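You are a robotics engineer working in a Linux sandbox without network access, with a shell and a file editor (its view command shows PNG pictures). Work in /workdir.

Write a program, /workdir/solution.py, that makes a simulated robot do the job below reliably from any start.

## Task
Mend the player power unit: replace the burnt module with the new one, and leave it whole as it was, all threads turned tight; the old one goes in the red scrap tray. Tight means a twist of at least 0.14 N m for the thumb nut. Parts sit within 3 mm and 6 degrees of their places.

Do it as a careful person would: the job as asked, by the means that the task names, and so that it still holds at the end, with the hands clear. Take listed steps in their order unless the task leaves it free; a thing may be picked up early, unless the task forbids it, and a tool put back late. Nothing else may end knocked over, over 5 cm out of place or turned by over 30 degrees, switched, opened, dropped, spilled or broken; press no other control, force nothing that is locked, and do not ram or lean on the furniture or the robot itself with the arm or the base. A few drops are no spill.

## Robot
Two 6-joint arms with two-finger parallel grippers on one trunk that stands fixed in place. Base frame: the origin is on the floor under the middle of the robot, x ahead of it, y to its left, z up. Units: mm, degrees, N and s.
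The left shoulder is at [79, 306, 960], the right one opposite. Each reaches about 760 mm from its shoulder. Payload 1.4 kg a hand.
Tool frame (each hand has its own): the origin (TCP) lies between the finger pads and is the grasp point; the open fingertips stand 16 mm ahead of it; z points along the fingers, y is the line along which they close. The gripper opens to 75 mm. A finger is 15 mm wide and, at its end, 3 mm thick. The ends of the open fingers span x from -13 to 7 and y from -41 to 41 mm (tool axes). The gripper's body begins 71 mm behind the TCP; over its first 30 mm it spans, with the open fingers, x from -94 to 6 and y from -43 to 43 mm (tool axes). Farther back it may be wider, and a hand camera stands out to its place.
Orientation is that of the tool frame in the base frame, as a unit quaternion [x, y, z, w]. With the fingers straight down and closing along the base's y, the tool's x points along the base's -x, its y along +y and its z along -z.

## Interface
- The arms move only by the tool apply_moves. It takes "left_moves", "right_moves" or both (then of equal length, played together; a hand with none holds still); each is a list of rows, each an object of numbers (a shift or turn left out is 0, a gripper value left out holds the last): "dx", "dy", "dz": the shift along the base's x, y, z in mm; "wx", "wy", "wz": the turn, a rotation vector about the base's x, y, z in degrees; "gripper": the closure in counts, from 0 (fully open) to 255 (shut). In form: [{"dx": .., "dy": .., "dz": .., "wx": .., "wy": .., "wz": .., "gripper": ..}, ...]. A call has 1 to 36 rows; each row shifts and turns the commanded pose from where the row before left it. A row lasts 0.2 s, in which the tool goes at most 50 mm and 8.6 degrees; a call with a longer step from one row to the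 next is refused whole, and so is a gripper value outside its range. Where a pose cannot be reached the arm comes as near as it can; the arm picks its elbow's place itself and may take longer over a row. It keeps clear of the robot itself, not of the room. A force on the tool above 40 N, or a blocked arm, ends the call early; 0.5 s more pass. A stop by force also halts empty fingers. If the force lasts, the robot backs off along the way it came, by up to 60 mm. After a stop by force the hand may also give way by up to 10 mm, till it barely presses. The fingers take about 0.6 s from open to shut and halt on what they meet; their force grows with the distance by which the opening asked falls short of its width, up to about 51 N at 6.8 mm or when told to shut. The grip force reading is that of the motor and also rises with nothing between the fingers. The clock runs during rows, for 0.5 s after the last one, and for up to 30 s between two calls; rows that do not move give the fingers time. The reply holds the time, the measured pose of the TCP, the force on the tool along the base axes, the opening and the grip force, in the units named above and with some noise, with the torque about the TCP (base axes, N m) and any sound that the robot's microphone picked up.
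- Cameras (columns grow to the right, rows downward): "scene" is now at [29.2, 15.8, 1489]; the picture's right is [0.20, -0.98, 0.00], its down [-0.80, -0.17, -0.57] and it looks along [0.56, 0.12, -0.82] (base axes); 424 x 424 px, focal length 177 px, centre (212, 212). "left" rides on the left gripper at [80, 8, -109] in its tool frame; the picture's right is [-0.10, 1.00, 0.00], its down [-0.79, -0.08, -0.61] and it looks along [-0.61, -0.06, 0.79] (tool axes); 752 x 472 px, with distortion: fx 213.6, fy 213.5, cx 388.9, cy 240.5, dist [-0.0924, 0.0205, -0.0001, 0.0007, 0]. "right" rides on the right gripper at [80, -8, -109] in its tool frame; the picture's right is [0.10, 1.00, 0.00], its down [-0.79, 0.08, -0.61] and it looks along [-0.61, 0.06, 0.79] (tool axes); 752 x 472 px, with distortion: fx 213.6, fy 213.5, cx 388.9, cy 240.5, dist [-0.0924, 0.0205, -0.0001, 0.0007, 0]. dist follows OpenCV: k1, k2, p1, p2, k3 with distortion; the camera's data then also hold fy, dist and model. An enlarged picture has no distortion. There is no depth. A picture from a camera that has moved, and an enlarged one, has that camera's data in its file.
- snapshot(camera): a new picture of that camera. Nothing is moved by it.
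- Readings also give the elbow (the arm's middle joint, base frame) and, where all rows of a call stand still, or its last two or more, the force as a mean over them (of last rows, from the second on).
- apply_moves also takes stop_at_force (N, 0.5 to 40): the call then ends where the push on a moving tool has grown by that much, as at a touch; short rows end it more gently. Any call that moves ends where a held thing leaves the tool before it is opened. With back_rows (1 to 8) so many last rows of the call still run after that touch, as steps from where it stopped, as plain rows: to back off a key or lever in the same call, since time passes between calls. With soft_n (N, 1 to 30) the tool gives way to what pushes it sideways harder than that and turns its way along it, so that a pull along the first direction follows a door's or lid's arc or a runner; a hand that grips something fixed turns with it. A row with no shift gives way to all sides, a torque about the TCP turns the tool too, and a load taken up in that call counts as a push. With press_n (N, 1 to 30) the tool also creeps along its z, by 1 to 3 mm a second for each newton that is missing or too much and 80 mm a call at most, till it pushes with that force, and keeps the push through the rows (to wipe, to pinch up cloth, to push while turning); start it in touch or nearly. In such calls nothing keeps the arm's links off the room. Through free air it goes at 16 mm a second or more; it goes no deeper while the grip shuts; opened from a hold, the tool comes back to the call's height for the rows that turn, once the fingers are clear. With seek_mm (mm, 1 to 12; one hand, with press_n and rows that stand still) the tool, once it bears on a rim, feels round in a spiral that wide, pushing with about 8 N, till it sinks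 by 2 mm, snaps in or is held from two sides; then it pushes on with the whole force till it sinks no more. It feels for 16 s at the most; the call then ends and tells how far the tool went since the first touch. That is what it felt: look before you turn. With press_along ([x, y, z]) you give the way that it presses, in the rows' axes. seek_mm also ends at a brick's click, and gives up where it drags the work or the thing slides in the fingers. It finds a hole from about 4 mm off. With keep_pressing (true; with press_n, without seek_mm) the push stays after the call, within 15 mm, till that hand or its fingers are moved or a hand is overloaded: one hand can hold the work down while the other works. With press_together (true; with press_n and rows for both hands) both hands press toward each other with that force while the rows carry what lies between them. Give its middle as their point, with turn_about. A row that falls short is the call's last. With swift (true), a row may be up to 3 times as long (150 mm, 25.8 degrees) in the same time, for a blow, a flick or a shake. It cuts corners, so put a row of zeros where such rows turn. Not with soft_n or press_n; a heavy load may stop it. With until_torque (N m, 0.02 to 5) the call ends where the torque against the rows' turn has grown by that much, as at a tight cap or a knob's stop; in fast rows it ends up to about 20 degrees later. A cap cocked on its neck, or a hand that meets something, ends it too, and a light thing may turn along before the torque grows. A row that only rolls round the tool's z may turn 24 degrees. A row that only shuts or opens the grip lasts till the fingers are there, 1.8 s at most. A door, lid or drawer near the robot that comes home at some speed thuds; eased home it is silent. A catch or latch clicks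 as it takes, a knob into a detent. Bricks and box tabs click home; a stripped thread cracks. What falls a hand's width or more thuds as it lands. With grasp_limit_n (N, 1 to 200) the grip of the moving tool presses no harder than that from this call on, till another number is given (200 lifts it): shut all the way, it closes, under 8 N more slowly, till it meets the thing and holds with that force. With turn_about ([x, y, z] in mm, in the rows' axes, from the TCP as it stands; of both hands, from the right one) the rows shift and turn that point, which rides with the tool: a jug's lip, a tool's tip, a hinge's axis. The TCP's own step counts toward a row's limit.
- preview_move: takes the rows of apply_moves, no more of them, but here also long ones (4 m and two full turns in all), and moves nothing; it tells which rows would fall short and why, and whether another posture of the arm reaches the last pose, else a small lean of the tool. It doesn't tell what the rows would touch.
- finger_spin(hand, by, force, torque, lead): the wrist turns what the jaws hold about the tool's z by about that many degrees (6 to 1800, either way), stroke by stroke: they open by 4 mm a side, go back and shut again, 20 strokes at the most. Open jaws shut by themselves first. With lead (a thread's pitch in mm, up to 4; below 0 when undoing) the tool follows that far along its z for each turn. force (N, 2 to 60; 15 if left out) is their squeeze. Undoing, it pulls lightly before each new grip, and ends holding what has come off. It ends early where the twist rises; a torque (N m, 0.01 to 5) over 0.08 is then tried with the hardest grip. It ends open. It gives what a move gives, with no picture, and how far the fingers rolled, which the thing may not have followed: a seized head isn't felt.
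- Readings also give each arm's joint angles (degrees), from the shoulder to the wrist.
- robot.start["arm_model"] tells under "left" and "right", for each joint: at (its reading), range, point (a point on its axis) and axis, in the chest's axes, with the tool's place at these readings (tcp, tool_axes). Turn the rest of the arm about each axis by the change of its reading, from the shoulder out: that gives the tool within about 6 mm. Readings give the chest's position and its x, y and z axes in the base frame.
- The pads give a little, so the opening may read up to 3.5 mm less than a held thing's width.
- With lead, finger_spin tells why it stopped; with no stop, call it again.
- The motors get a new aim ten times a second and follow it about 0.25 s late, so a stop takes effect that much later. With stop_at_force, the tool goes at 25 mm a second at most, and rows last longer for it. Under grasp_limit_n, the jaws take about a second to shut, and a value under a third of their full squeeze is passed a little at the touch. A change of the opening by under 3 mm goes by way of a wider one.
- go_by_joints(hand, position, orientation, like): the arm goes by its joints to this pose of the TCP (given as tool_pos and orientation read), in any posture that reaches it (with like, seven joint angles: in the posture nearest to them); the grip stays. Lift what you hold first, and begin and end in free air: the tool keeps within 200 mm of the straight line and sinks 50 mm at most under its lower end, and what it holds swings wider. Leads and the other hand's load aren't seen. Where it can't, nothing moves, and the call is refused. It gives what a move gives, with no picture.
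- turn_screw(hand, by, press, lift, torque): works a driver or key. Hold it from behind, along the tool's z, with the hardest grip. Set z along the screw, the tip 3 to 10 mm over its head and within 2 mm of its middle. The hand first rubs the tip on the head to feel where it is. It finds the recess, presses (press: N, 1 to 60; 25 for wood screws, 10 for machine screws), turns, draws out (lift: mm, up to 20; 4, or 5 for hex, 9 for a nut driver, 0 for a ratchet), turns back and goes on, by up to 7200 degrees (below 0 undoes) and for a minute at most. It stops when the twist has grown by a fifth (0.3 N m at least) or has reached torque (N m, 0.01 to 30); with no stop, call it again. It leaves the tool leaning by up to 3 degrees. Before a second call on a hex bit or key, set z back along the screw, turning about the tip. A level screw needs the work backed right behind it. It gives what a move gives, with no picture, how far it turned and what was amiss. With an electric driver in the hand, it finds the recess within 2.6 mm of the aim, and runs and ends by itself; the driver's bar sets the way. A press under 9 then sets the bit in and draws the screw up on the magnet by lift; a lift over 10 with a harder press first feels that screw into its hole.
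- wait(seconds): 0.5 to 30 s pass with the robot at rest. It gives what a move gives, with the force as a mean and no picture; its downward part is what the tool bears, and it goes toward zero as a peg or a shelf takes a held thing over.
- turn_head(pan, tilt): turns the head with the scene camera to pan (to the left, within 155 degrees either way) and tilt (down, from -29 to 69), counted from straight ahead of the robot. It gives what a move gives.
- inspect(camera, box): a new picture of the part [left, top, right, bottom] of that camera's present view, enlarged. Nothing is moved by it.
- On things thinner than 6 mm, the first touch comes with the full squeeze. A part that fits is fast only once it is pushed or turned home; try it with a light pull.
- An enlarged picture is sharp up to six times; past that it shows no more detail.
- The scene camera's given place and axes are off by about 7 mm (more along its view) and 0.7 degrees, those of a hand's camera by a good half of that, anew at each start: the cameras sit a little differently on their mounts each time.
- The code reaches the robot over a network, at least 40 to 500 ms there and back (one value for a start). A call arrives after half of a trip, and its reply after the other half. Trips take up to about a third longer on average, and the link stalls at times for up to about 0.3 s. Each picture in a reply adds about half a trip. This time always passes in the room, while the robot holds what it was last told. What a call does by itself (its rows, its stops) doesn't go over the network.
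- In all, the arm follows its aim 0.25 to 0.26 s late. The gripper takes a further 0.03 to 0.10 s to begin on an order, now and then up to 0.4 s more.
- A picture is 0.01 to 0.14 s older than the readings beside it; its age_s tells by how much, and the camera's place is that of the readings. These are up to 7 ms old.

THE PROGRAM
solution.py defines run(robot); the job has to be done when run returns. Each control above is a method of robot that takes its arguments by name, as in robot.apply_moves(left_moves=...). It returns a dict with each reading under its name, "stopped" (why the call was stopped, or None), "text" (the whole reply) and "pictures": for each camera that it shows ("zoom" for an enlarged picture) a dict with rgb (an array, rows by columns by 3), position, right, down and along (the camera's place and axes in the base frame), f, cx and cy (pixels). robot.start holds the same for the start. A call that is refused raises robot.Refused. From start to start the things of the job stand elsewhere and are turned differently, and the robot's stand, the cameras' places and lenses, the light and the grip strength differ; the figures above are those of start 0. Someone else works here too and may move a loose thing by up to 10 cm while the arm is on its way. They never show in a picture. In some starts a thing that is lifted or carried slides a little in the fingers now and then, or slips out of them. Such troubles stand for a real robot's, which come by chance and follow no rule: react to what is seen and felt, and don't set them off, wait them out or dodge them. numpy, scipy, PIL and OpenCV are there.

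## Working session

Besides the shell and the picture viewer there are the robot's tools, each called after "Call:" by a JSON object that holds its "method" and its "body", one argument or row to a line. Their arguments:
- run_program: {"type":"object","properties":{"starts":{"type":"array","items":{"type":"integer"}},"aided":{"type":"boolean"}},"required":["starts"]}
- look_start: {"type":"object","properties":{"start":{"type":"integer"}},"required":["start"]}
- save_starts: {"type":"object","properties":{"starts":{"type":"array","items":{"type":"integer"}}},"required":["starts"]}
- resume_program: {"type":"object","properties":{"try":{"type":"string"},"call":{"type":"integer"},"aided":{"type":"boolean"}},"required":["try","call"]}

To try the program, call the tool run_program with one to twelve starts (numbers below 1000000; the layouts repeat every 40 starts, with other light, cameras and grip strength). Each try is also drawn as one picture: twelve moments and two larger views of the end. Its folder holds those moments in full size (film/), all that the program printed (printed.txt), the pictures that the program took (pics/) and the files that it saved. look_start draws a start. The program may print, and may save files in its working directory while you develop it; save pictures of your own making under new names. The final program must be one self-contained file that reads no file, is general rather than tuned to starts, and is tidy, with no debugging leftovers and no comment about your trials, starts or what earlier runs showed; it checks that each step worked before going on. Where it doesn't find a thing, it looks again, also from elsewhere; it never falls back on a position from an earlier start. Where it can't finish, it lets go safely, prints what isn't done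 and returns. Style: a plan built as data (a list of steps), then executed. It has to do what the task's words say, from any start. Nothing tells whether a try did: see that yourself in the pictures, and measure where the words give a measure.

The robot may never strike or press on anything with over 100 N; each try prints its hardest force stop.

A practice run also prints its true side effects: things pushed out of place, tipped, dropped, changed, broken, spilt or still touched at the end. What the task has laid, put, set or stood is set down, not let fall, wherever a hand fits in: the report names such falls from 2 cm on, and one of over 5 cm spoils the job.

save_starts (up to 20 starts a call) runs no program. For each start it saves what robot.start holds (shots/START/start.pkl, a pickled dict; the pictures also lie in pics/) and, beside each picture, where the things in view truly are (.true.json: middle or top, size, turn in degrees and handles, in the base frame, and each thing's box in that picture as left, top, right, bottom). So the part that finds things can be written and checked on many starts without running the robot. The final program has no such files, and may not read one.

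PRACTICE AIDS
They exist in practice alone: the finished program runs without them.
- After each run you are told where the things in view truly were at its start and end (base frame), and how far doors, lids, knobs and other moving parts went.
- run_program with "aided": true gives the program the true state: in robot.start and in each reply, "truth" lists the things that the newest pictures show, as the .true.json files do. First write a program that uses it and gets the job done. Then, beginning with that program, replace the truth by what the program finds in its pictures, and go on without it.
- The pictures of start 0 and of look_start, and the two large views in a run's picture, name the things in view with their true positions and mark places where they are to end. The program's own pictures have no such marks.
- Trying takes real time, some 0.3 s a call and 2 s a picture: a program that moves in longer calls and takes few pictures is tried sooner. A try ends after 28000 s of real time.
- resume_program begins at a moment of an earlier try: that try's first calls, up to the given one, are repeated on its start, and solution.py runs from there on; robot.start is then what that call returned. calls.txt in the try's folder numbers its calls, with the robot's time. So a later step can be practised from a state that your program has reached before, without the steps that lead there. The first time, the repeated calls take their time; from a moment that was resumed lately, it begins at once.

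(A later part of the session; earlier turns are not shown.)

```bash
cd /workdir && ls && wc -l src/*.py && cat build.sh stub.sh && cat solution.py
```

```text
build.sh
dev
mont.py
pics
runs
shots
solution.py
src
start0
stub.sh
tab.py
v.png
   157 src/10_geometry.py
   240 src/20_vision.py
   181 src/30_things.py
   151 src/35_search.py
    90 src/40_world.py
   182 src/50_arm.py
   220 src/60_bench.py
   286 src/70_planner.py
   260 src/80_hands.py
   352 src/85_job.py
    48 src/90_run.py
  2167 total
#!/bin/sh
# final program from the sources
cd /workdir; cat src/[0-9]*.py > solution.py; python3 -c "import ast;ast.parse(open('solution.py').read())" && wc solution.py
#!/bin/sh
# dev stub; $1 = state pkl to resume from
cd /workdir; R=None; [ -n "$1" ] && R="'/workdir/$1'"
cat > solution.py <<F
import sys; sys.path.insert(0,'/workdir/dev')
from harness import *
def run(robot): Dev(robot,$R).go(upto=${2:-99},tries=2)
F
import sys; sys.path.insert(0,'/workdir/dev')
from harness import *
core.Job.get=lambda s,n: s.fetch(s.things[n],s.left)
def tie(s):
    s.go_over(apply(s.world.unit(),(0,0,54)),45,s.right); s.bench.see_fingers(s.right); s.bench.see_unit(s.right)
core.Job.tie=tie
PLAN[2:]=[("tie",),("get","new module"),("scrap","new module"),("stand_clear",)]
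def run(robot):
    core.ATTEMPTS=4
    Dev(robot).go(tries=2)
```

```bash
cd /workdir && cat src/10_geometry.py src/20_vision.py
```

```text
from collections import deque, namedtuple
from functools import lru_cache
from itertools import chain, cycle, product

import cv2
import numpy as np
from scipy import ndimage
from scipy.spatial import ConvexHull, distance
from scipy.spatial.transform import Rotation


class Setback(Exception):
    """A step did not work; the message says what was seen or felt."""


# ---------------------------------------------------------------- geometry

def rot(x=0.0, y=0.0, z=0.0):
    """Rotation matrix of a rotation vector in degrees."""
    return cv2.Rodrigues(np.radians([x, y, z]))[0]


def rotvec(R):
    return np.degrees(Rotation.from_matrix(R[:3, :3]).as_rotvec())


def pose(p=(0, 0, 0), R=None):
    T = np.eye(4)
    T[:3, 3] = p
    if R is not None:
        T[:3, :3] = R
    return T


def flat(x, y, z, yaw=0.0):
    return pose((x, y, z), rot(z=yaw))


def inv(T):
    return pose(-T[:3, :3].T @ T[:3, 3], T[:3, :3].T)


def apply(T, points):
    return np.asarray(points, float) @ T[:3, :3].T + T[:3, 3]


def twist(T):
    """Shift and rotation vector of a small motion."""
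    return np.r_[T[:3, 3], rotvec(T)]


def untwist(v):
    return pose(v[:3], rot(*v[3:]))


def shifted(T, dx=0.0, dy=0.0, dz=0.0):
    return pose((dx, dy, dz)) @ T


def turned(T, R, pivot):
    return pose(pivot, R) @ pose(-np.asarray(pivot)) @ T


def apart(A, B):
    """Distance and angle between two poses."""
    return norm(A[:3, 3] - B[:3, 3]), norm(rotvec(inv(A) @ B))


def blend(A, B, share):
    turn = rot(*(share * rotvec(B[:3, :3] @ A[:3, :3].T)))
    return pose(A[:3, 3] + share * (B[:3, 3] - A[:3, 3]), turn @ A[:3, :3])


def yaw_of(T):
    return np.degrees(np.arctan2(T[1, 0], T[0, 0]))


def tilt_of(T):
    return np.degrees(np.arccos(np.clip(T[2, 2], -1, 1)))


def wrap(angle):
    return (angle + 180) % 360 - 180


def norm(v):
    return float(np.linalg.norm(v))


def downward(x, y, z, yaw=0.0, lean=0.0):
    """Tool pose with the fingers down, the camera behind and the tips leaning ahead by lean."""
    return pose((x, y, z), rot(z=yaw) @ rot(y=180 - lean))


JOINT_STIFFNESS = np.array([80.0, 80.0, 80.0, 10.0, 10.0, 10.0])       # N m per radian


class Linkage:
    """Closed-form kinematics of one arm.

    Joints: heading, shoulder, elbow, wrist pitch, wrist yaw, roll.
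    """

    def __init__(self, model, chest):
        points = np.array(model["point"]) + chest
        at, limits = np.array(model["at"]), np.array(model["range"])
        used = [0, 1, 3, 4, 5, 6]
        side = np.sign(model["axis"][0][2])
        sign, zero = np.array([side, 1, 1, 1, side, side]), np.array([0, 0, 0, 0, 90, 0])
        self.low, self.high = np.sort((limits[used].T - zero) * sign, axis=0)
        q = (at[used] - zero) * sign
        self.base = np.r_[points[0, :2], points[1, 2]]
        shoulder, elbow, wrist, knuckle = (points[[1, 3, 4, 5]] - self.base) @ rot(z=q[0])
        self.offset = shoulder[0]
        self.upper, self.fore = norm(elbow - shoulder), norm(wrist - elbow)
        self.bend = np.degrees(np.arctan2(*(wrist - elbow)[::2])) - q[1] - q[2]
        self.wrist = (knuckle - wrist) @ rot(y=q[1:4].sum())[:, 2]
        self.hand = np.zeros(3)
        self.hand = apply(inv(self.forward(q)), np.array(model["tcp"]) + chest)

    def joints_at(self, q):
        """Places of the elbow, the wrist and the knuckle (the wrist's yaw joint)."""
        a = np.radians([q[1], q[1] + q[2] + self.bend, q[1] + q[2] + q[3]])
        lengths = np.array([self.upper, self.fore, self.wrist])
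        r, z = self.offset + np.cumsum(lengths * np.sin(a)), np.cumsum(lengths * np.cos(a))
        heading = np.radians(q[0])
        return self.base + np.c_[r * np.cos(heading), r * np.sin(heading), z]

    def forward(self, q):
        R = rot(z=q[0]) @ rot(y=q[1] + q[2] + q[3]) @ rot(x=q[4]) @ rot(z=q[5])
        return pose(self.joints_at(q)[2] + R @ self.hand, R)

    def inverse(self, T):
        """Joints for a tool pose; beyond reach the elbow comes out below its limit."""
        knuckle = T[:3, 3] - T[:3, :3] @ self.hand - self.base
        heading = np.degrees(np.arctan2(knuckle[1], knuckle[0]))
        M = rot(z=-heading) @ T[:3, :3]
        pitch = np.arctan2(M[0, 2], M[2, 2]) % (2 * np.pi)
        yaw, roll = np.degrees([-np.arcsin(np.clip(M[1, 2], -1, 1)), np.arctan2(M[1, 0], M[1, 1])])
        r = np.hypot(*knuckle[:2]) - self.offset - self.wrist * np.sin(pitch)
        z = knuckle[2] - self.wrist * np.cos(pitch)
        cosine = (r * r + z * z - self.upper ** 2 - self.fore ** 2) / (2 * self.upper * self.fore)
        fold = np.arccos(np.clip(cosine, -1, 1)) - max(cosine - 1, 0) * 3
        shoulder = np.degrees(np.arctan2(r, z) - np.arctan2(self.fore * np.sin(fold),
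                                                             self.upper + self.fore * np.cos(fold)))
        elbow = np.degrees(fold) - self.bend
        return np.array([heading, shoulder, elbow, np.degrees(pitch) - shoulder - elbow, yaw, roll])

    def give(self, q, force):
        """Degrees by which the soft joints must be aimed ahead for the tool to push with this force."""
        place = self.forward(q)[:3, 3]
        levers = np.array([self.forward(q + 0.01 * e)[:3, 3] - place for e in np.eye(6)]) / np.radians(10)
        return np.degrees(levers @ force / JOINT_STIFFNESS)

    def margin(self, q):
        """Degrees that are left to the nearest joint limit or to the stretched elbow."""
        return min((q - self.low).min(), (self.high - q).min(), (q[2] + self.bend - 22) / 2)


# ---------------------------------------------------------------- edge models and their fit to a picture

UP = np.array([0.0, 0.0, 1.0])
LIGHT = np.ones(3) / 3                  # colour steps across an edge, from outside to inside
ORANGE = np.array([0.7, 0.0, -0.7])
GREEN = np.array([-0.35, 0.7, -0.35])
RED = np.array([0.7, -0.35, -0.35])
BLUE = np.array([-0.5, 0.0, 0.7])
CREAM = np.array([0.0, 0.3, 0.7])
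ANY = np.zeros(3)


def rectangle(x0, x1, y0, y1):
    return np.array([(x0, y0), (x1, y0), (x1, y1), (x0, y1)], float)


def octagon(x, y, cut):
    half = np.array([(x - cut, -y), (x, cut - y), (x, y - cut), (x - cut, y)], float)
    return np.r_[half, -half]


def stadium(x, radius):
    a = np.radians(np.linspace(-90, 90, 7))
    half = np.c_[x + radius * np.cos(a), radius * np.sin(a)]
    return np.r_[half, -half]


def circle(x, y, radius, corners=20):
    a = np.arange(corners) * 2 * np.pi / corners
    return np.c_[x + radius * np.cos(a), y + radius * np.sin(a)]


class Solid:
    """A convex body, as the planes that bound it."""

    def __init__(self, corners):
        self.corners = np.array(corners, float)
        self.planes = np.unique(ConvexHull(corners).equations.round(4), axis=0)

    @classmethod
    def prism(cls, outline, z0, z1):
        return cls([(x, y, z) for x, y in outline for z in (z0, z1)])

    def crossing(self, eye, points, grow):
        """Where the rays from eye (0) through the points (1) enter the body; inf for a miss."""
        height = self.planes[:, :3] @ eye + self.planes[:, 3] - grow
        slope = (points - eye) @ self.planes[:, :3].T + 1e-9
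        at = -height / slope
        enter = np.where(slope < 0, at, -np.inf).max(1)
        leave = np.where(slope > 0, at, np.inf).min(1)
        return np.where((enter < leave) & (leave > 0), enter, np.inf)


class Shape:
    """Points along the edges of a thing, and the solids that can hide them."""

    def __init__(self, step=2.0, grain=4.0, period=0.0):
        self.step, self.solids = step, []
        self.period = period                    # after which its pattern repeats along x
        self.grain = grain                      # a fit finds its way from about this far off
        self.edges = np.zeros((0, 6, 3))        # point, tangent, inward, two face normals, colour step

    def edge(self, a, b, inward, colour, faces=(UP, UP), step=None):
        """With two like faces it is a painted line, else it counts where it is the outline."""
        a, b = np.array(a, float), np.array(b, float)
        count = max(1, int(norm(b - a) / (step or self.step)))
        rows = [(a + (b - a) * (i + 0.5) / count, (b - a) / norm(b - a), inward, *faces, colour)
                for i in range(count)]
        self.edges = np.concatenate([self.edges, np.array(rows, float)])
        return self

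    def patch(self, outline, z, colour, step=None, face=UP):
        """A level area; outlines run counter-clockwise."""
        for a, b in zip(outline, np.roll(outline, -1, 0)):
            self.edge((*a, z), (*b, z), np.cross(UP, (*(b - a), 0)), colour, (face, face), step)
        return self

    def bar(self, x, half, y, z0, z1):
        """A light upright bar on each of the two long sides."""
        for side, edge in product((1, -1), repeat=2):
            face = (0, side, 0)
            self.edge((x + half * edge, y * side, z0), (x + half * edge, y * side, z1), (-edge, 0, 0), LIGHT, (face, face), 2.7)
        return self

    def prism(self, outline, z0, z1, colour=None, bevel=0.0):
        """An upright body; without a colour it only hides what lies behind it."""
        sides = (np.roll(outline, -1, 0) - outline)[:, ::-1] * (1, -1)
        sides /= np.linalg.norm(sides, axis=1)[:, None]
        before = np.roll(sides, 1, 0)
        mitre = (sides + before) / (1 + (sides * before).sum(1))[:, None]
        levels = [(z0, bevel), (z0 + bevel, 0), (z1 - bevel, 0), (z1, bevel)] if bevel else [(z0, 0), (z1, 0)]
        rings = [np.c_[outline - inset * mitre, np.full(len(outline), z)] for z, inset in levels]
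        self.solids.append(Solid(np.concatenate(rings)))
        if colour is None:
            return self
        for i, (side, other) in enumerate(zip(np.c_[sides, 0 * sides[:, 0]], np.c_[before, 0 * sides[:, 0]])):
            faces = [-UP, side - UP, side, side + UP, UP] if bevel else [-UP, side, UP]
            for ring, below, above in zip(rings, faces, faces[1:]):
                self.edge(ring[i], ring[(i + 1) % len(ring)], -below - above, colour, (below, above))
            self.edge((*outline[i], z0 + bevel), (*outline[i], z1 - bevel), -side - other, colour, (side, other))
        return self

    def visible(self, T, blockers=()):
        """The edge points that show; T and the blockers' poses are in the camera's frame."""
        eye = inv(T)[:3, 3]
        facing = np.einsum("nij,nj->ni", self.edges[:, 3:5], eye - self.edges[:, 0]) > 0
        painted = (self.edges[:, 3] == self.edges[:, 4]).all(1)
        shown = np.where(painted, facing[:, 0], facing[:, 0] != facing[:, 1])
        edges, painted = self.edges[shown], painted[shown]
        shown = np.ones(len(edges), bool)
        for solid in self.solids:
            shown &= solid.crossing(eye, edges[:, 0], -0.2) > np.where(painted, 0.997, 1e6)
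        for solid, place in blockers:
            to_solid = inv(place)
            shown &= solid.crossing(to_solid[:3, 3], apply(to_solid @ T, edges[:, 0]), 0.8) > 1
        return edges[shown]


class View:
    """An enlarged (and so undistorted) picture with the camera's place as it was given."""

    def __init__(self, picture, camera):
        self.camera, self.rgb, self.focal = camera, picture["rgb"], picture["f"]
        self.centre = np.array([picture["cx"], picture["cy"]]) - 0.5
        u, _, vt = np.linalg.svd(np.array([picture["right"], picture["down"], picture["along"]]).T)
        self.given = pose(picture["position"], u @ vt)
        self.smooth = cv2.GaussianBlur(self.rgb.astype(np.float32), (0, 0), 0.8) + 20

    def project(self, points):
        return points[..., :2] / np.maximum(points[..., 2:], 1) * self.focal + self.centre

    def inside(self, pixels, border=0):
        size = np.array(self.rgb.shape[1::-1])
        return ((pixels >= border) & (pixels <= size - 1 - border)).all(-1)

    def sample(self, pixels):
        pixels = pixels.astype(np.float32)
        return cv2.remap(self.smooth, pixels[..., 0], pixels[..., 1], cv2.INTER_LINEAR,
                         borderMode=cv2.BORDER_REPLICATE)

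    def edge_candidates(self, pixels, normals, colours, reach):
        """Offsets and strengths of the colour steps that lie across each edge point."""
        offsets = np.arange(-reach - 2, reach + 3.0)
        lines = pixels[:, None] + normals[:, None] * offsets[:, None]
        aside = 1.5 * normals[:, None, ::-1] * (1, -1)
        profile = self.sample(lines - aside) + self.sample(lines) + self.sample(lines + aside)
        level = (profile[:, 2:] + profile[:, :-2]) / 4 + profile.mean(1, keepdims=True) / 2
        change = (profile[:, 2:] - profile[:, :-2]) / level
        response = np.where(colours.any(1)[:, None], (change * colours[:, None]).sum(-1),
                            np.sqrt((change ** 2).mean(-1)))
        a, b, c = response[:, :-2], response[:, 1:-1], response[:, 2:]
        peak = (b > a) & (b >= c) & (b > 0.04)
        fine = np.where(peak, 0.5 * (a - c) / np.minimum(a - 2 * b + c, -1e-6), 0)
        return offsets[2:-2] + fine, np.where(peak, b / (np.abs(b) + 0.15), 0)


Fit = namedtuple("Fit", "pose score count information even")


def fit_shape(view, shape, expected, spread, blockers=(), start=None, reaches=(3, 1.5, 0.8, 0.5), thin=1):
    """Pose of a shape in the camera's frame that lays its edges on the picture's.

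    spread is the covariance of the expected pose in the shape's own frame. The score is the
    share of the visible edge points that found an edge; in the even one all sides count alike.
    """
    T = expected if start is None else start
    stiffness = np.linalg.inv(spread)
    for reach in reaches:
        edges = shape.visible(T, blockers)[::thin]
        edges = edges[view.inside(view.project(apply(T, edges[:, 0])), 4)]
        if len(edges) < 6:
            return Fit(T, 0.0, 0, np.zeros((6, 6)), 0.0)
        points = edges[:, 0]
        seen = apply(T, points)
        pixels, scale = view.project(seen), view.focal / np.median(seen[:, 2])
        normals = (view.project(apply(T, points + 0.1 * edges[:, 1])) - pixels)[:, ::-1] * (1, -1)
        inward = view.project(apply(T, points + 0.1 * edges[:, 2])) - pixels
        normals *= (np.sign((normals * inward).sum(1)) / (np.linalg.norm(normals, axis=1) + 1e-9))[:, None]
        offsets, strength = view.edge_candidates(pixels, normals, edges[:, 5], int(max(reach * scale, 2)) + 1)
        trust = min(1.0, 30 / len(points)) / max(0.2 * scale, 0.5, 0.3 * reach * scale) ** 2
        for share in (0.7, 0.7, 0.5, 0.4, 0.4):
            seen = apply(T, points)
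            misses = offsets - ((view.project(seen) - pixels) * normals).sum(1)[:, None]
            weights = strength / (1 + (misses / max(share * reach * scale, 0.6)) ** 2) ** 2
            best = np.arange(len(points)), weights.argmax(1)
            miss, weight = misses[best], weights[best] * trust
            slope = np.c_[normals, -(normals * seen[:, :2]).sum(1) / seen[:, 2]] * view.focal / seen[:, 2:]
            slope = slope @ T[:3, :3]
            jacobian = np.c_[slope, np.radians(np.cross(points, slope))]
            information = (jacobian.T * weight) @ jacobian
            pull = (jacobian.T * weight) @ miss + stiffness @ twist(inv(T) @ expected)
            T = T @ untwist(np.linalg.solve(information + stiffness, pull))
    tolerance = max(0.7 * reaches[-1], 0.0035 * np.ptp(points, axis=0).max())
    found = (weight > 0) & (np.abs(miss) < max(1.0, tolerance * scale))
    rarity = 1 / ((normals @ normals.T > 0.8).sum(1) + 2)
    return Fit(T, found.mean(), len(points), information, np.average(found, weights=rarity))


def doubts(shape, T, spread):
    """Independent errors of one sigma as twists, and by how many mm each moves the edges across the view."""
    points = shape.edges[::5, 0]
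    seen = apply(T, points)
    moves = np.concatenate([np.broadcast_to(np.eye(3), (len(points), 3, 3)),
                            np.radians(np.cross(np.eye(3), points[:, None]))], 1) @ T[:3, :3].T
    rays = seen / np.linalg.norm(seen, axis=1, keepdims=True)
    root = np.linalg.cholesky(spread)
    across = root.T @ np.cross(moves, rays[:, None])
    squares, modes = np.linalg.eigh(np.einsum("nik,njk->ij", across, across) / len(points))
    return (root @ modes).T[::-1], np.sqrt(np.abs(squares))[::-1]


def search_shape(view, shape, expected, spread, blockers=(), most=120):
    """The best fit within the spread: a rough pass over a grid of starts, then hops from the best to a better."""
    errors, sizes = doubts(shape, expected, spread)
    thin = max(1, len(shape.visible(expected)) // 70)

    def best_from(starts, reach):
        if len(starts) > 4:
            rough = [fit_shape(view, shape, expected, spread, blockers, T, (reach, 2), thin) for T in starts]
            starts = [fit.pose for fit in sorted(rough, key=merit)[-4:]]
        return max((fit_shape(view, shape, expected, spread, blockers, T) for T in starts), key=merit)

    step = max(shape.grain, np.sqrt(np.pi * 9 * sizes[0] * sizes[1] / most))
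    grid = np.mgrid[-15:16, -15:16].reshape(2, -1).T * step / sizes[:2]
    best = best_from([expected @ untwist(cell @ errors[:2]) for cell in grid if norm(cell) <= 3], step)
    hops = [(shape.period * count, 0, 0, 0, 0, 0) for count in (1, 2) if shape.period]
    hops += [error / size * length for error, size in zip(errors, sizes)
             for length in shape.grain * np.array([0.7, 1.5]) if length < 3 * size]
    while hops and best.score < 0.95:
        hopped = best_from([best.pose @ untwist(np.multiply(hop, side)) for hop in hops for side in (1, -1)], shape.grain)
        if merit(hopped) < merit(best) + 0.01:
            break
        best = hopped
    return best


def merit(fit):
    return fit.score * fit.count / (fit.count + 10)
```

```bash
cd /workdir && cat src/30_things.py src/35_search.py
```

```text
# ---------------------------------------------------------------- the things of the job
# Each thing's frame lies under its middle, x along its length; the cover's is that of the unit.

BENCH_HEIGHT = 750.0
NUTS = ("left nut", "right nut")
INNER_PARTS = ("clamp", "heat sink", "burnt module", "new module")
STUDS = (-78.0, 78.0)
SOCKET = (-20.0, -6.0)
TRANSFORMER = (29.0, 8.0, 28.4)
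TRAY_FLOOR = 4.0
NUT_DISC = (0.0, 0.0, 9.0)
FACES = (np.eye(3), rot(x=90), rot(x=-90), rot(x=180))  # upright, on either long side, upside down
PINCH = flat(0, 0, -11)                 # from the middle of the fingertips' pads to the TCP


def fingers_shape(opening):
    """The outline of both fingertips as the hand's camera sees it, in the tool's frame."""
    shape, facing = Shape(1.5), np.array([0.6, 0, -0.8])
    outline = np.array([(-24.1, 0, -8), (-4.9, 0, 15.4), (6.3, 0, 16), (7, 2.5, 16), (6.6, 7.8, -10.8), (7.3, 11.8, -22)])
    for side in (1, -1):
        corners = (outline + (0, opening / 2, 0)) * (1, side, 1)
        for a, b, step in zip(corners, corners[1:], (1.5, 1.5, 0.5, 1.5, 1.5)):
            shape.edge(a, b, (0, side, -1), ANY, (facing, facing), step)
    return shape


@lru_cache
def finger_solids(opening):
    tip = [(-5, 0, 16), (7, 0, 16), (-5, 3, 16), (7, 3, 16)]
    knee = [(-27, 0, -11), (7, 0, -11), (-27, 8, -11), (7, 8, -11)]
    root = [(-85, 0, -71), (7, 0, -71), (-85, 30, -71), (7, 30, -71)]
    return [Solid((np.array(corners) + (0, opening / 2, 0)) * (1, side, 1))
            for side in (1, -1) for corners in (tip + knee, knee + root)]


@lru_cache
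def hand_points(opening):
    """Points on the gripper and its camera, each with the room that it needs."""
    points = []
    for z in (16, 9, 2, -5, -12, -21, -30, -40, -50):
        front, thickness, room = (np.interp(-z, (-16, 11, 50), v) for v in ((-5, -27, -65), (3, 8, 22), (1, 2, 6)))
        points += [(x, side * (opening / 2 + y), z, room) for x in np.linspace(front, 7, 2 + int(-front / 11))
                   for y in (0, thickness) for side in (1, -1)]
    points += [(x, y, z, 5) for x in (-94, -69, -44, -19, 6) for y in (-43, 0, 43) for z in (-71, -101)]
    points += [(x, y, z, 5) for x, z in ((97, -96), (110, -114), (63, -122), (30, -135)) for y in (-29, 0, 29)]
    return np.array(points + [(-44, 0, -125, 45)], float)


def cover_shape():
    shape = Shape(period=8).patch(rectangle(-88, 88, -49, 49), 36, LIGHT)
    for side in (1, -1):
        for x in range(-60, 61, 8):
            shape.patch(rectangle(x - 1.5, x + 1.5, 30 * side - 11, 30 * side + 11), 36, -LIGHT, step=7)
        shape.patch(side * np.array([(-56, -9.2), (-34, -9.2), (-45, 9.5)]), 36, -LIGHT, step=1.5)
    return shape.prism(rectangle(-22, 22, -6, 6), 36, 54).prism(rectangle(-88, 88, -49, 49), 0, 35.9)


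def nut_shape():
    shape = Shape(1.2).prism(circle(0, 0, 10.8), 4, 14, ORANGE, 0.4).patch(circle(0, 0, 3.1, 12), 14, ANY, 1.5)
    shape.prism(circle(0, 0, 6, 16), 0, 4, ORANGE)
    return shape.patch(circle(0, 0, 3.75, 16), 0, ANY, 1.5, -UP).patch(circle(0, 0, 5.8, 24), 0, ANY, 1.5, -UP)


def clamp_shape():
    shape = Shape(1.5).prism(stadium(26.4, 5.55), 8.5, 12, CREAM).prism(octagon(13.3, 5.55, 0.8), 11, 17.8, CREAM, 0.6)
    for side in (1, -1):
        shape.prism(circle(26.3 * side, 0, 5.65, 12), 0, 8.5, CREAM)
    return shape


def sink_shape():
    shape = Shape(1.5, grain=2, period=4.41).prism(rectangle(-18.5, 18.5, -12.6, 12.6), 0, 5.8, ANY)
    for x in np.arange(-4, 5) * 4.41:
        fin = rectangle(x - 0.98, x + 0.98, -12.55, 12.55)
        shape.prism(fin, 5.8, 12.65).patch(fin, 12.7, LIGHT, step=3).bar(x, 0.98, 12.6, 7, 12.5)
    return shape


def module_shape(colour):
    shape = Shape(1.5).prism(octagon(16, 10, 0.8), 4, 14, colour, 0.6).patch(rectangle(-14.7, -9.7, -9.5, 9.5), 14, LIGHT)
    for x in np.arange(-5.5, 6) * 2.54:
        shape.bar(x, 0.4, 7.6, 0, 3)
    return shape


def tray_shape():
    shape = Shape(3).patch(octagon(50, 45, 5), 19.5, RED).prism(rectangle(-44, 44, -39, 39), 0, TRAY_FLOOR)
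    for side in (1, -1):
        shape.prism(side * rectangle(43, 50, -45, 45), 0, 19.4).prism(side * rectangle(-50, 50, 38, 45), 0, 19.4)
    return shape


def pad_shape():
    return Shape(2).prism(rectangle(-28, 28, -22, 22), 0, 9, RED + LIGHT)


def leaflet_solid():
    """The leaflet on its stand and the space behind it, from the near left corner of its foot."""
    return Solid([(x, y, z) for y in (-425, 5) for x, z in ((-8, 0), (320, 0), (185, 270), (320, 270))])


def case_shape():
    board = 10.1
    shape = Shape().patch(rectangle(-67.8, 67.8, -36.7, 36.7), board, ORANGE)
    shape.patch(rectangle(-37.4, -30, -27.4, -19.1), board, -ORANGE, step=1.5)
    shape.patch(rectangle(22.3, 40, -4.1, 19.8), 28.4, GREEN)
    for *sides, top in ((19.4, 43.5, -8.2, 24.4, 28.35), (44.3, 63.2, -33.3, -28.3, 16.7), (-66.3, -55.4, -33.2, -21.2, 20)):
        shape.prism(rectangle(*sides), board, top)
    for x, y, top, radius in ((10.1, 29.3, 20.9, 4.15), (54.3, 24.2, 25.1, 5.1), (56.4, 10.1, 26, 5.6),
                              (54.3, -4, 22.2, 4.8), (24.15, -24.1, 21, 3.4)):
        shape.prism(circle(x, y, radius, 12), board, top - 0.6).patch(circle(x, y, 0.74 * radius, 10), top, LIGHT)
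    for outline, top in ((rectangle(-66, -59, 3, 18), 21.6), (circle(-63, -8, 4.5, 8), 17.6), (rectangle(-58, 2, 23, 35), 21.6)):
        shape.prism(outline, board, top)
    for side in (1, -1):
        shape.prism(circle(78 * side, 0, 5, 6), 5, 50.5, ORANGE).prism(circle(78 * side, 0, 2.5, 8), 50.5, 61)
        shape.prism(circle(SOCKET[0] + 26 * side, SOCKET[1], 4.7, 8), board, 38)
        shape.prism(rectangle(-88, 88, 45.4 * side - 0.9, 45.4 * side + 0.9), 3, 11.1)
        shape.edge((-88, 46.3 * side, 11.1), (88, 46.3 * side, 11.1), (0, -side, -1), ANY, ((0, side, 0), UP), 4)
        shape.edge((88 * side, -44, 3), (88 * side, 44, 3), (-side, 0, 0), ANY, step=4)
    return shape.prism(rectangle(-88, 88, -44, 44), 0, 2.9).prism(rectangle(-67, 67, -36, 36), 2.9, board - 0.3)


Paint = namedtuple("Paint", "red blue light")            # ranges of log(R / G), of log(B / G) and of the brightness
Grip = namedtuple("Grip", "depth yaw lean width")        # the pinch's depth under the top, and the hand's turn
Seat = namedtuple("Seat", "place rest inside entry lift snaps")
# Heights over the seat: it lies loose at rest, is surely in below inside, meets its mate at entry and is free at lift.


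class Thing:
    """A loose thing: how it looks, how it is held, where it belongs and where it is believed to be."""

    def __init__(self, name, shape, size, paint, turns, grip=None, seat=None, weight=0.0):
        self.name, self.shape, self.size = name, shape, np.array(size, float)
        self.paint, self.grip, self.seat, self.weight = paint, grip, seat, weight
        self.turns = turns                  # yaws that make no difference to it
        self.round = len(turns) > 2
        self.faces = FACES if grip and max(size) < 80 else FACES[:1]
        self.corners = np.array(list(product((-0.5, 0.5), (-0.5, 0.5), (0, 1)))) * size
        self.middle = self.corners.mean(0)
        self.solids = shape.solids if max(size) > 80 else [Solid(self.corners)]
        steps = [np.linspace(-0.5, 0.5, int(length // 20) + 2) for length in size[:2]]
        self.outline = np.array(list(product(*steps, (0, 1)))) * size
        self.on, self.place = ("unit", seat.place) if seat else (None, None)
        self.seen_by = None                 # the camera that gave its place
        self.last_known = None              # where it was when it was lost
        self.sides = deque((0, 60, -60))    # from which to look for it
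        self.width = None                   # across the fingers that hold it

    def grip_pose(self, turn=0, lean=None):
        """The tool's pose in the thing's frame for the usual grip."""
        depth, yaw, usual_lean, _ = self.grip
        return downward(0, 0, self.size[2] - depth, yaw + turn, usual_lean if lean is None else lean) @ PINCH


def make_things():
    half, round_about = (0, 180), range(0, 360, 30)
    module = (32, 20, 14)
    module_grip, module_seat = Grip(1.2, 0, 15, 20), Seat(flat(*SOCKET, 14.1), 1.5, 3, 4, 30, True)
    brass, steel = Paint((0, 0.27), (-1.2, -0.3), (30, 300)), Paint((-0.05, 0.05), (-0.07, 0.08), (115, 300))
    things = [Thing(name, nut_shape(), (21.6, 21.6, 14), brass, round_about,
                    Grip(5, 0, 0, 21.5), Seat(flat(x, 0, 52), 5, 6.4, 9, 17, False)) for name, x in zip(NUTS, STUDS)]
    things += [
        Thing("case", case_shape(), (176, 93, 61), Paint((0.15, 0.45), (-1.5, -0.5), (90, 300)), (0,),
              seat=Seat(np.eye(4), 0, 0, 0, 0, False)),
        Thing("cover", cover_shape(), (176, 98, 54), steel, half,
              Grip(8, 90, 15, 44), Seat(flat(0, 0, 16), 0, 4, 10.5, 52, False), weight=2.2),
        Thing("clamp", clamp_shape(), (64, 11.2, 18), Paint((-0.03, 0.06), (-0.15, -0.03), (150, 300)), half,
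              Grip(0.5, 0, 15, 11.1), Seat(flat(*SOCKET, 30), 2.5, 5, 8, 20, True)),
        Thing("heat sink", sink_shape(), (37, 25.2, 13), steel, half,
              Grip(3, 0, 15, 25), Seat(flat(*SOCKET, 25), 0, 1.7, 3, 22, False)),
        Thing("burnt module", module_shape(ANY), module, Paint((0.11, 0.27), (-0.25, -0.04), (40, 170)), (0,),
              module_grip, module_seat),
        Thing("new module", module_shape(BLUE), module, Paint((-0.7, -0.17), (0.15, 0.6), (40, 300)), (0,),
              module_grip, module_seat),
        Thing("tray", tray_shape(), (100, 90, 20), Paint((0.45, 1.3), (-0.25, 0.05), (40, 300)), half),
        Thing("pad", pad_shape(), (56, 44, 9), Paint((0.12, 0.35), (-0.03, 0.1), (130, 300)), half)]
    things = {thing.name: thing for thing in things}
    things["new module"].on = None
    return things


# ---------------------------------------------------------------- finding things on the bench

class BenchMap:
    """A picture laid out on the bench's plane; rows run along x and columns along y."""

    CORNER, EXTENT = np.array([200.0, -560.0]), np.array([600, 1320])

    def __init__(self, view, camera, height, pixel=1.5):
        self.eye, self.height, self.pixel = camera[:3, 3], height, pixel
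        self.points = self.point(np.moveaxis(np.indices((self.EXTENT / pixel).astype(int)), 0, -1))
        seen = apply(inv(camera), self.points)
        pixels = view.project(seen)
        self.shown = view.inside(pixels, 1) & (seen[..., 2] > 1)
        self.picture = view.sample(pixels)

    def point(self, cells):
        xy = self.CORNER + self.pixel * np.asarray(cells)
        return np.concatenate([xy, np.full(xy.shape[:-1] + (1,), self.height)], -1)

    def cells(self, points):
        """Where points of the room show on the map."""
        rays = points - self.eye
        return (self.eye[:2] + rays[:, :2] * (self.height - self.eye[2]) / rays[:, 2:] - self.CORNER) / self.pixel

    def raised(self, point, height):
        """Where the line of sight to a point of the map is that high over the bench."""
        return point + (self.eye - point) * height / (self.eye[2] - self.height)

    def likeness(self, paint):
        """From 0 to 1, how much each cell looks like this paint."""
        red, green, blue = np.moveaxis(np.log(self.picture), -1, 0)
        measures = (red - green, paint.red, 0.04), (blue - green, paint.blue, 0.04), (green, np.log(paint.light), 0.2)
        misses = sum(((value - np.clip(value, *limits)) / width) ** 2 for value, limits, width in measures)
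        return cv2.morphologyEx(np.float32(np.exp(-misses) * self.shown), cv2.MORPH_CLOSE, np.ones((3, 3)))

    def stencil(self, shape, T):
        """Weights that count the cells under the shape for it and those round it against it, and their first cell."""
        polygons = [self.cells(apply(T, solid.corners)) for solid in shape.solids]
        cells = np.concatenate(polygons)
        corner = np.floor(cells.min(0)).astype(int) - 4
        inside = np.zeros(np.ceil(cells.max(0)).astype(int) + 5 - corner, np.float32)
        for polygon in polygons:
            cv2.fillConvexPoly(inside, cv2.convexHull(np.int32(16 * (polygon - corner)[:, ::-1])), 1, shift=4)
        ring = cv2.dilate(inside, np.ones((7, 7))) - cv2.dilate(inside, np.ones((3, 3)))
        return inside / inside.sum() - 0.6 * ring / ring.sum(), corner

    def match(self, likeness, shape, T, reach=0):
        """How well the shape covers a patch of its paint when it is moved by up to reach cells, and that move in mm."""
        weights, corner = self.stencil(shape, T)
        size = np.add(weights.shape, 2 * reach)
        window = cv2.getRectSubPix(likeness, tuple(size[::-1]), tuple((corner - reach + (size - 1) / 2)[::-1]))
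        _, best, _, at = cv2.minMaxLoc(cv2.matchTemplate(window, weights, cv2.TM_CCORR))
        return best, self.pixel * (np.array(at[::-1]) - reach)

    def front_edge(self, behind, y0, y1):
        """x of the longest straight step in brightness that runs along the bench ahead of the robot."""
        columns = slice(*((np.array([y0, y1]) - self.CORNER[1]) / self.pixel).astype(int))
        level = np.log(cv2.GaussianBlur(self.picture.mean(2), (0, 0), 1.5))[:, columns]
        steps = np.abs(level[4:] - level[:-4]) * (self.shown[4:] & self.shown[:-4])[:, columns]
        profile = np.percentile(ndimage.maximum_filter1d(steps, 5, axis=0), 30, axis=1)
        x = self.CORNER[0] + self.pixel * (np.arange(len(profile)) + 2)
        profile[x > behind] = 0
        return x[profile >= 0.6 * profile.max()].max()

    def paper_corner(self, edge, right_of):
        """The near left corner of a big pale thing that stands behind the edge, if there is one."""
        points, level = self.points, self.picture.min(2)
        strip = self.shown & (points[..., 0] > edge) & (points[..., 0] < edge + 200)
        pale = strip & (points[..., 1] < right_of) & (level > 1.5 * np.percentile(level[strip], 25))
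        pale &= level > 0.75 * self.picture.max(2)
        labels, _ = ndimage.label(ndimage.binary_opening(pale, np.ones((9, 9))))
        areas = np.bincount(labels.ravel(), minlength=2)[1:] * self.pixel ** 2
        if areas.max() < 6000:
            return None
        x, y, _ = points[labels == areas.argmax() + 1].T
        return np.percentile(x, 0.5), np.percentile(y, 99.5)


def resting_turns(thing):
    """For each face on which it can lie, the turns that a search starts from."""
    yaws = np.linspace(0, 180, int(norm(thing.size[:2]) * np.pi / 9), endpoint=False)
    return [[rot(z=yaw) @ face for yaw in (yaws[:1] if thing.round and abs(face[2, 2]) > 0.5 else yaws)]
            for face in thing.faces]


def lowest(thing, T):
    return apply(T, thing.corners)[:, 2].min()


def levelled(thing, T, within=12):
    """The pose in which it lies flat on a face, or None if it leans."""
    axis = np.abs(T[2, :3]).argmax()
    turn = np.degrees(np.cross(T[:3, axis] * np.sign(T[2, axis]), UP))
    return turned(T, rot(*turn), apply(T, thing.middle)) if norm(turn) < within else None


def lying_at(thing, x, y, z, R):
    """The pose with this turn whose middle is over x, y and whose lowest corner is at z."""
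    middle = R @ thing.middle
    return pose((x - middle[0], y - middle[1], z - lowest(thing, pose(R=R))), R)


def patches(bench_map, likeness, thing, rise):
    """Poses at which the thing would cover a patch of its paint, the best first; the map is gone through tile by tile."""
    reach, found = int(max(thing.size.max() / 2, 24) / bench_map.pixel), []
    mass = cv2.boxFilter(likeness, -1, (int(thing.size.max() / bench_map.pixel),) * 2, normalize=False)
    worth = ndimage.maximum_filter(mass, 2 * reach) * bench_map.pixel ** 2 > 0.3 * np.sort(thing.size)[1:].prod()
    for cell in reach + 2 * reach * np.argwhere(worth[reach::2 * reach, reach::2 * reach]):
        x, y, _ = bench_map.raised(bench_map.point(cell), rise + thing.middle[2])
        for turns in resting_turns(thing):
            poses = [lying_at(thing, x, y, bench_map.height + rise, R) for R in turns]
            found.append(max(((*bench_map.match(likeness, thing.shape, T, reach), T) for T in poses), key=lambda m: m[0]))
    found.sort(key=lambda entry: -entry[0])
    scale = 1 - (rise + thing.middle[2]) / (bench_map.eye[2] - bench_map.height)
    return [shifted(T, *(scale * move)) for match, move, T in found if match > 0.2]


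def recognise(view, camera, thing, guesses, blockers, worth):
    """Fits of the thing at the most promising of these poses, on whichever face and at whatever slant, the best first."""
    back, thin = inv(camera), max(1, len(thing.shape.edges) // 250)
    tumbles = len(thing.faces) > 1
    tilt = 14 if tumbles else 2

    def fit(guess, **options):
        turn = np.kron(np.eye(2), guess[:3, :3].T)
        spread = turn @ np.diag(np.square([8, 8, 10, tilt, tilt, 12])) @ turn.T
        return fit_shape(view, thing.shape, back @ guess, spread, blockers, **options)

    def best(poses, count):
        rough = [(fit(T, reaches=(4, 2), thin=thin), T) for T in poses]
        rough.sort(key=lambda pair: -pair[0].even * pair[0].count / (pair[0].count + 30))
        return [fit(T, start=first.pose) for first, T in rough[:count]]

    def variants(T):
        if not tumbles:
            return [T @ flat(shift, 0, 0, 180) for shift in {thing.shape.period, -thing.shape.period}]
        core = np.concatenate([solid.corners for solid in thing.shape.solids]).mean(0)
        turns = [rot(z=yaw) @ rot(x=roll) for yaw in (0, 180) for roll in range(0, 360, 45)]
        return [T @ turned(np.eye(4), R, core) for R in turns + [rot(y=25), rot(y=-25), rot(z=90)]]

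    def distinct(fits):
        """The best at each place; a face that explains more of the picture goes before a bare outline."""
        kept = []
        for one in sorted(fits, key=lambda one: -worth(one) - 0.2 * np.log(one.count + 1)):
            if all(norm(np.cross(one.pose[:3, 3], other.pose[:3, 3])) > 25 * norm(one.pose[:3, 3]) for other in kept):
                kept.append(one)
        return sorted(kept, key=worth, reverse=True)
    fits = distinct(best(guesses, 14))[:4]
    return distinct(fits + [other for first in fits for other in best(variants(camera @ first.pose), 5)])
```

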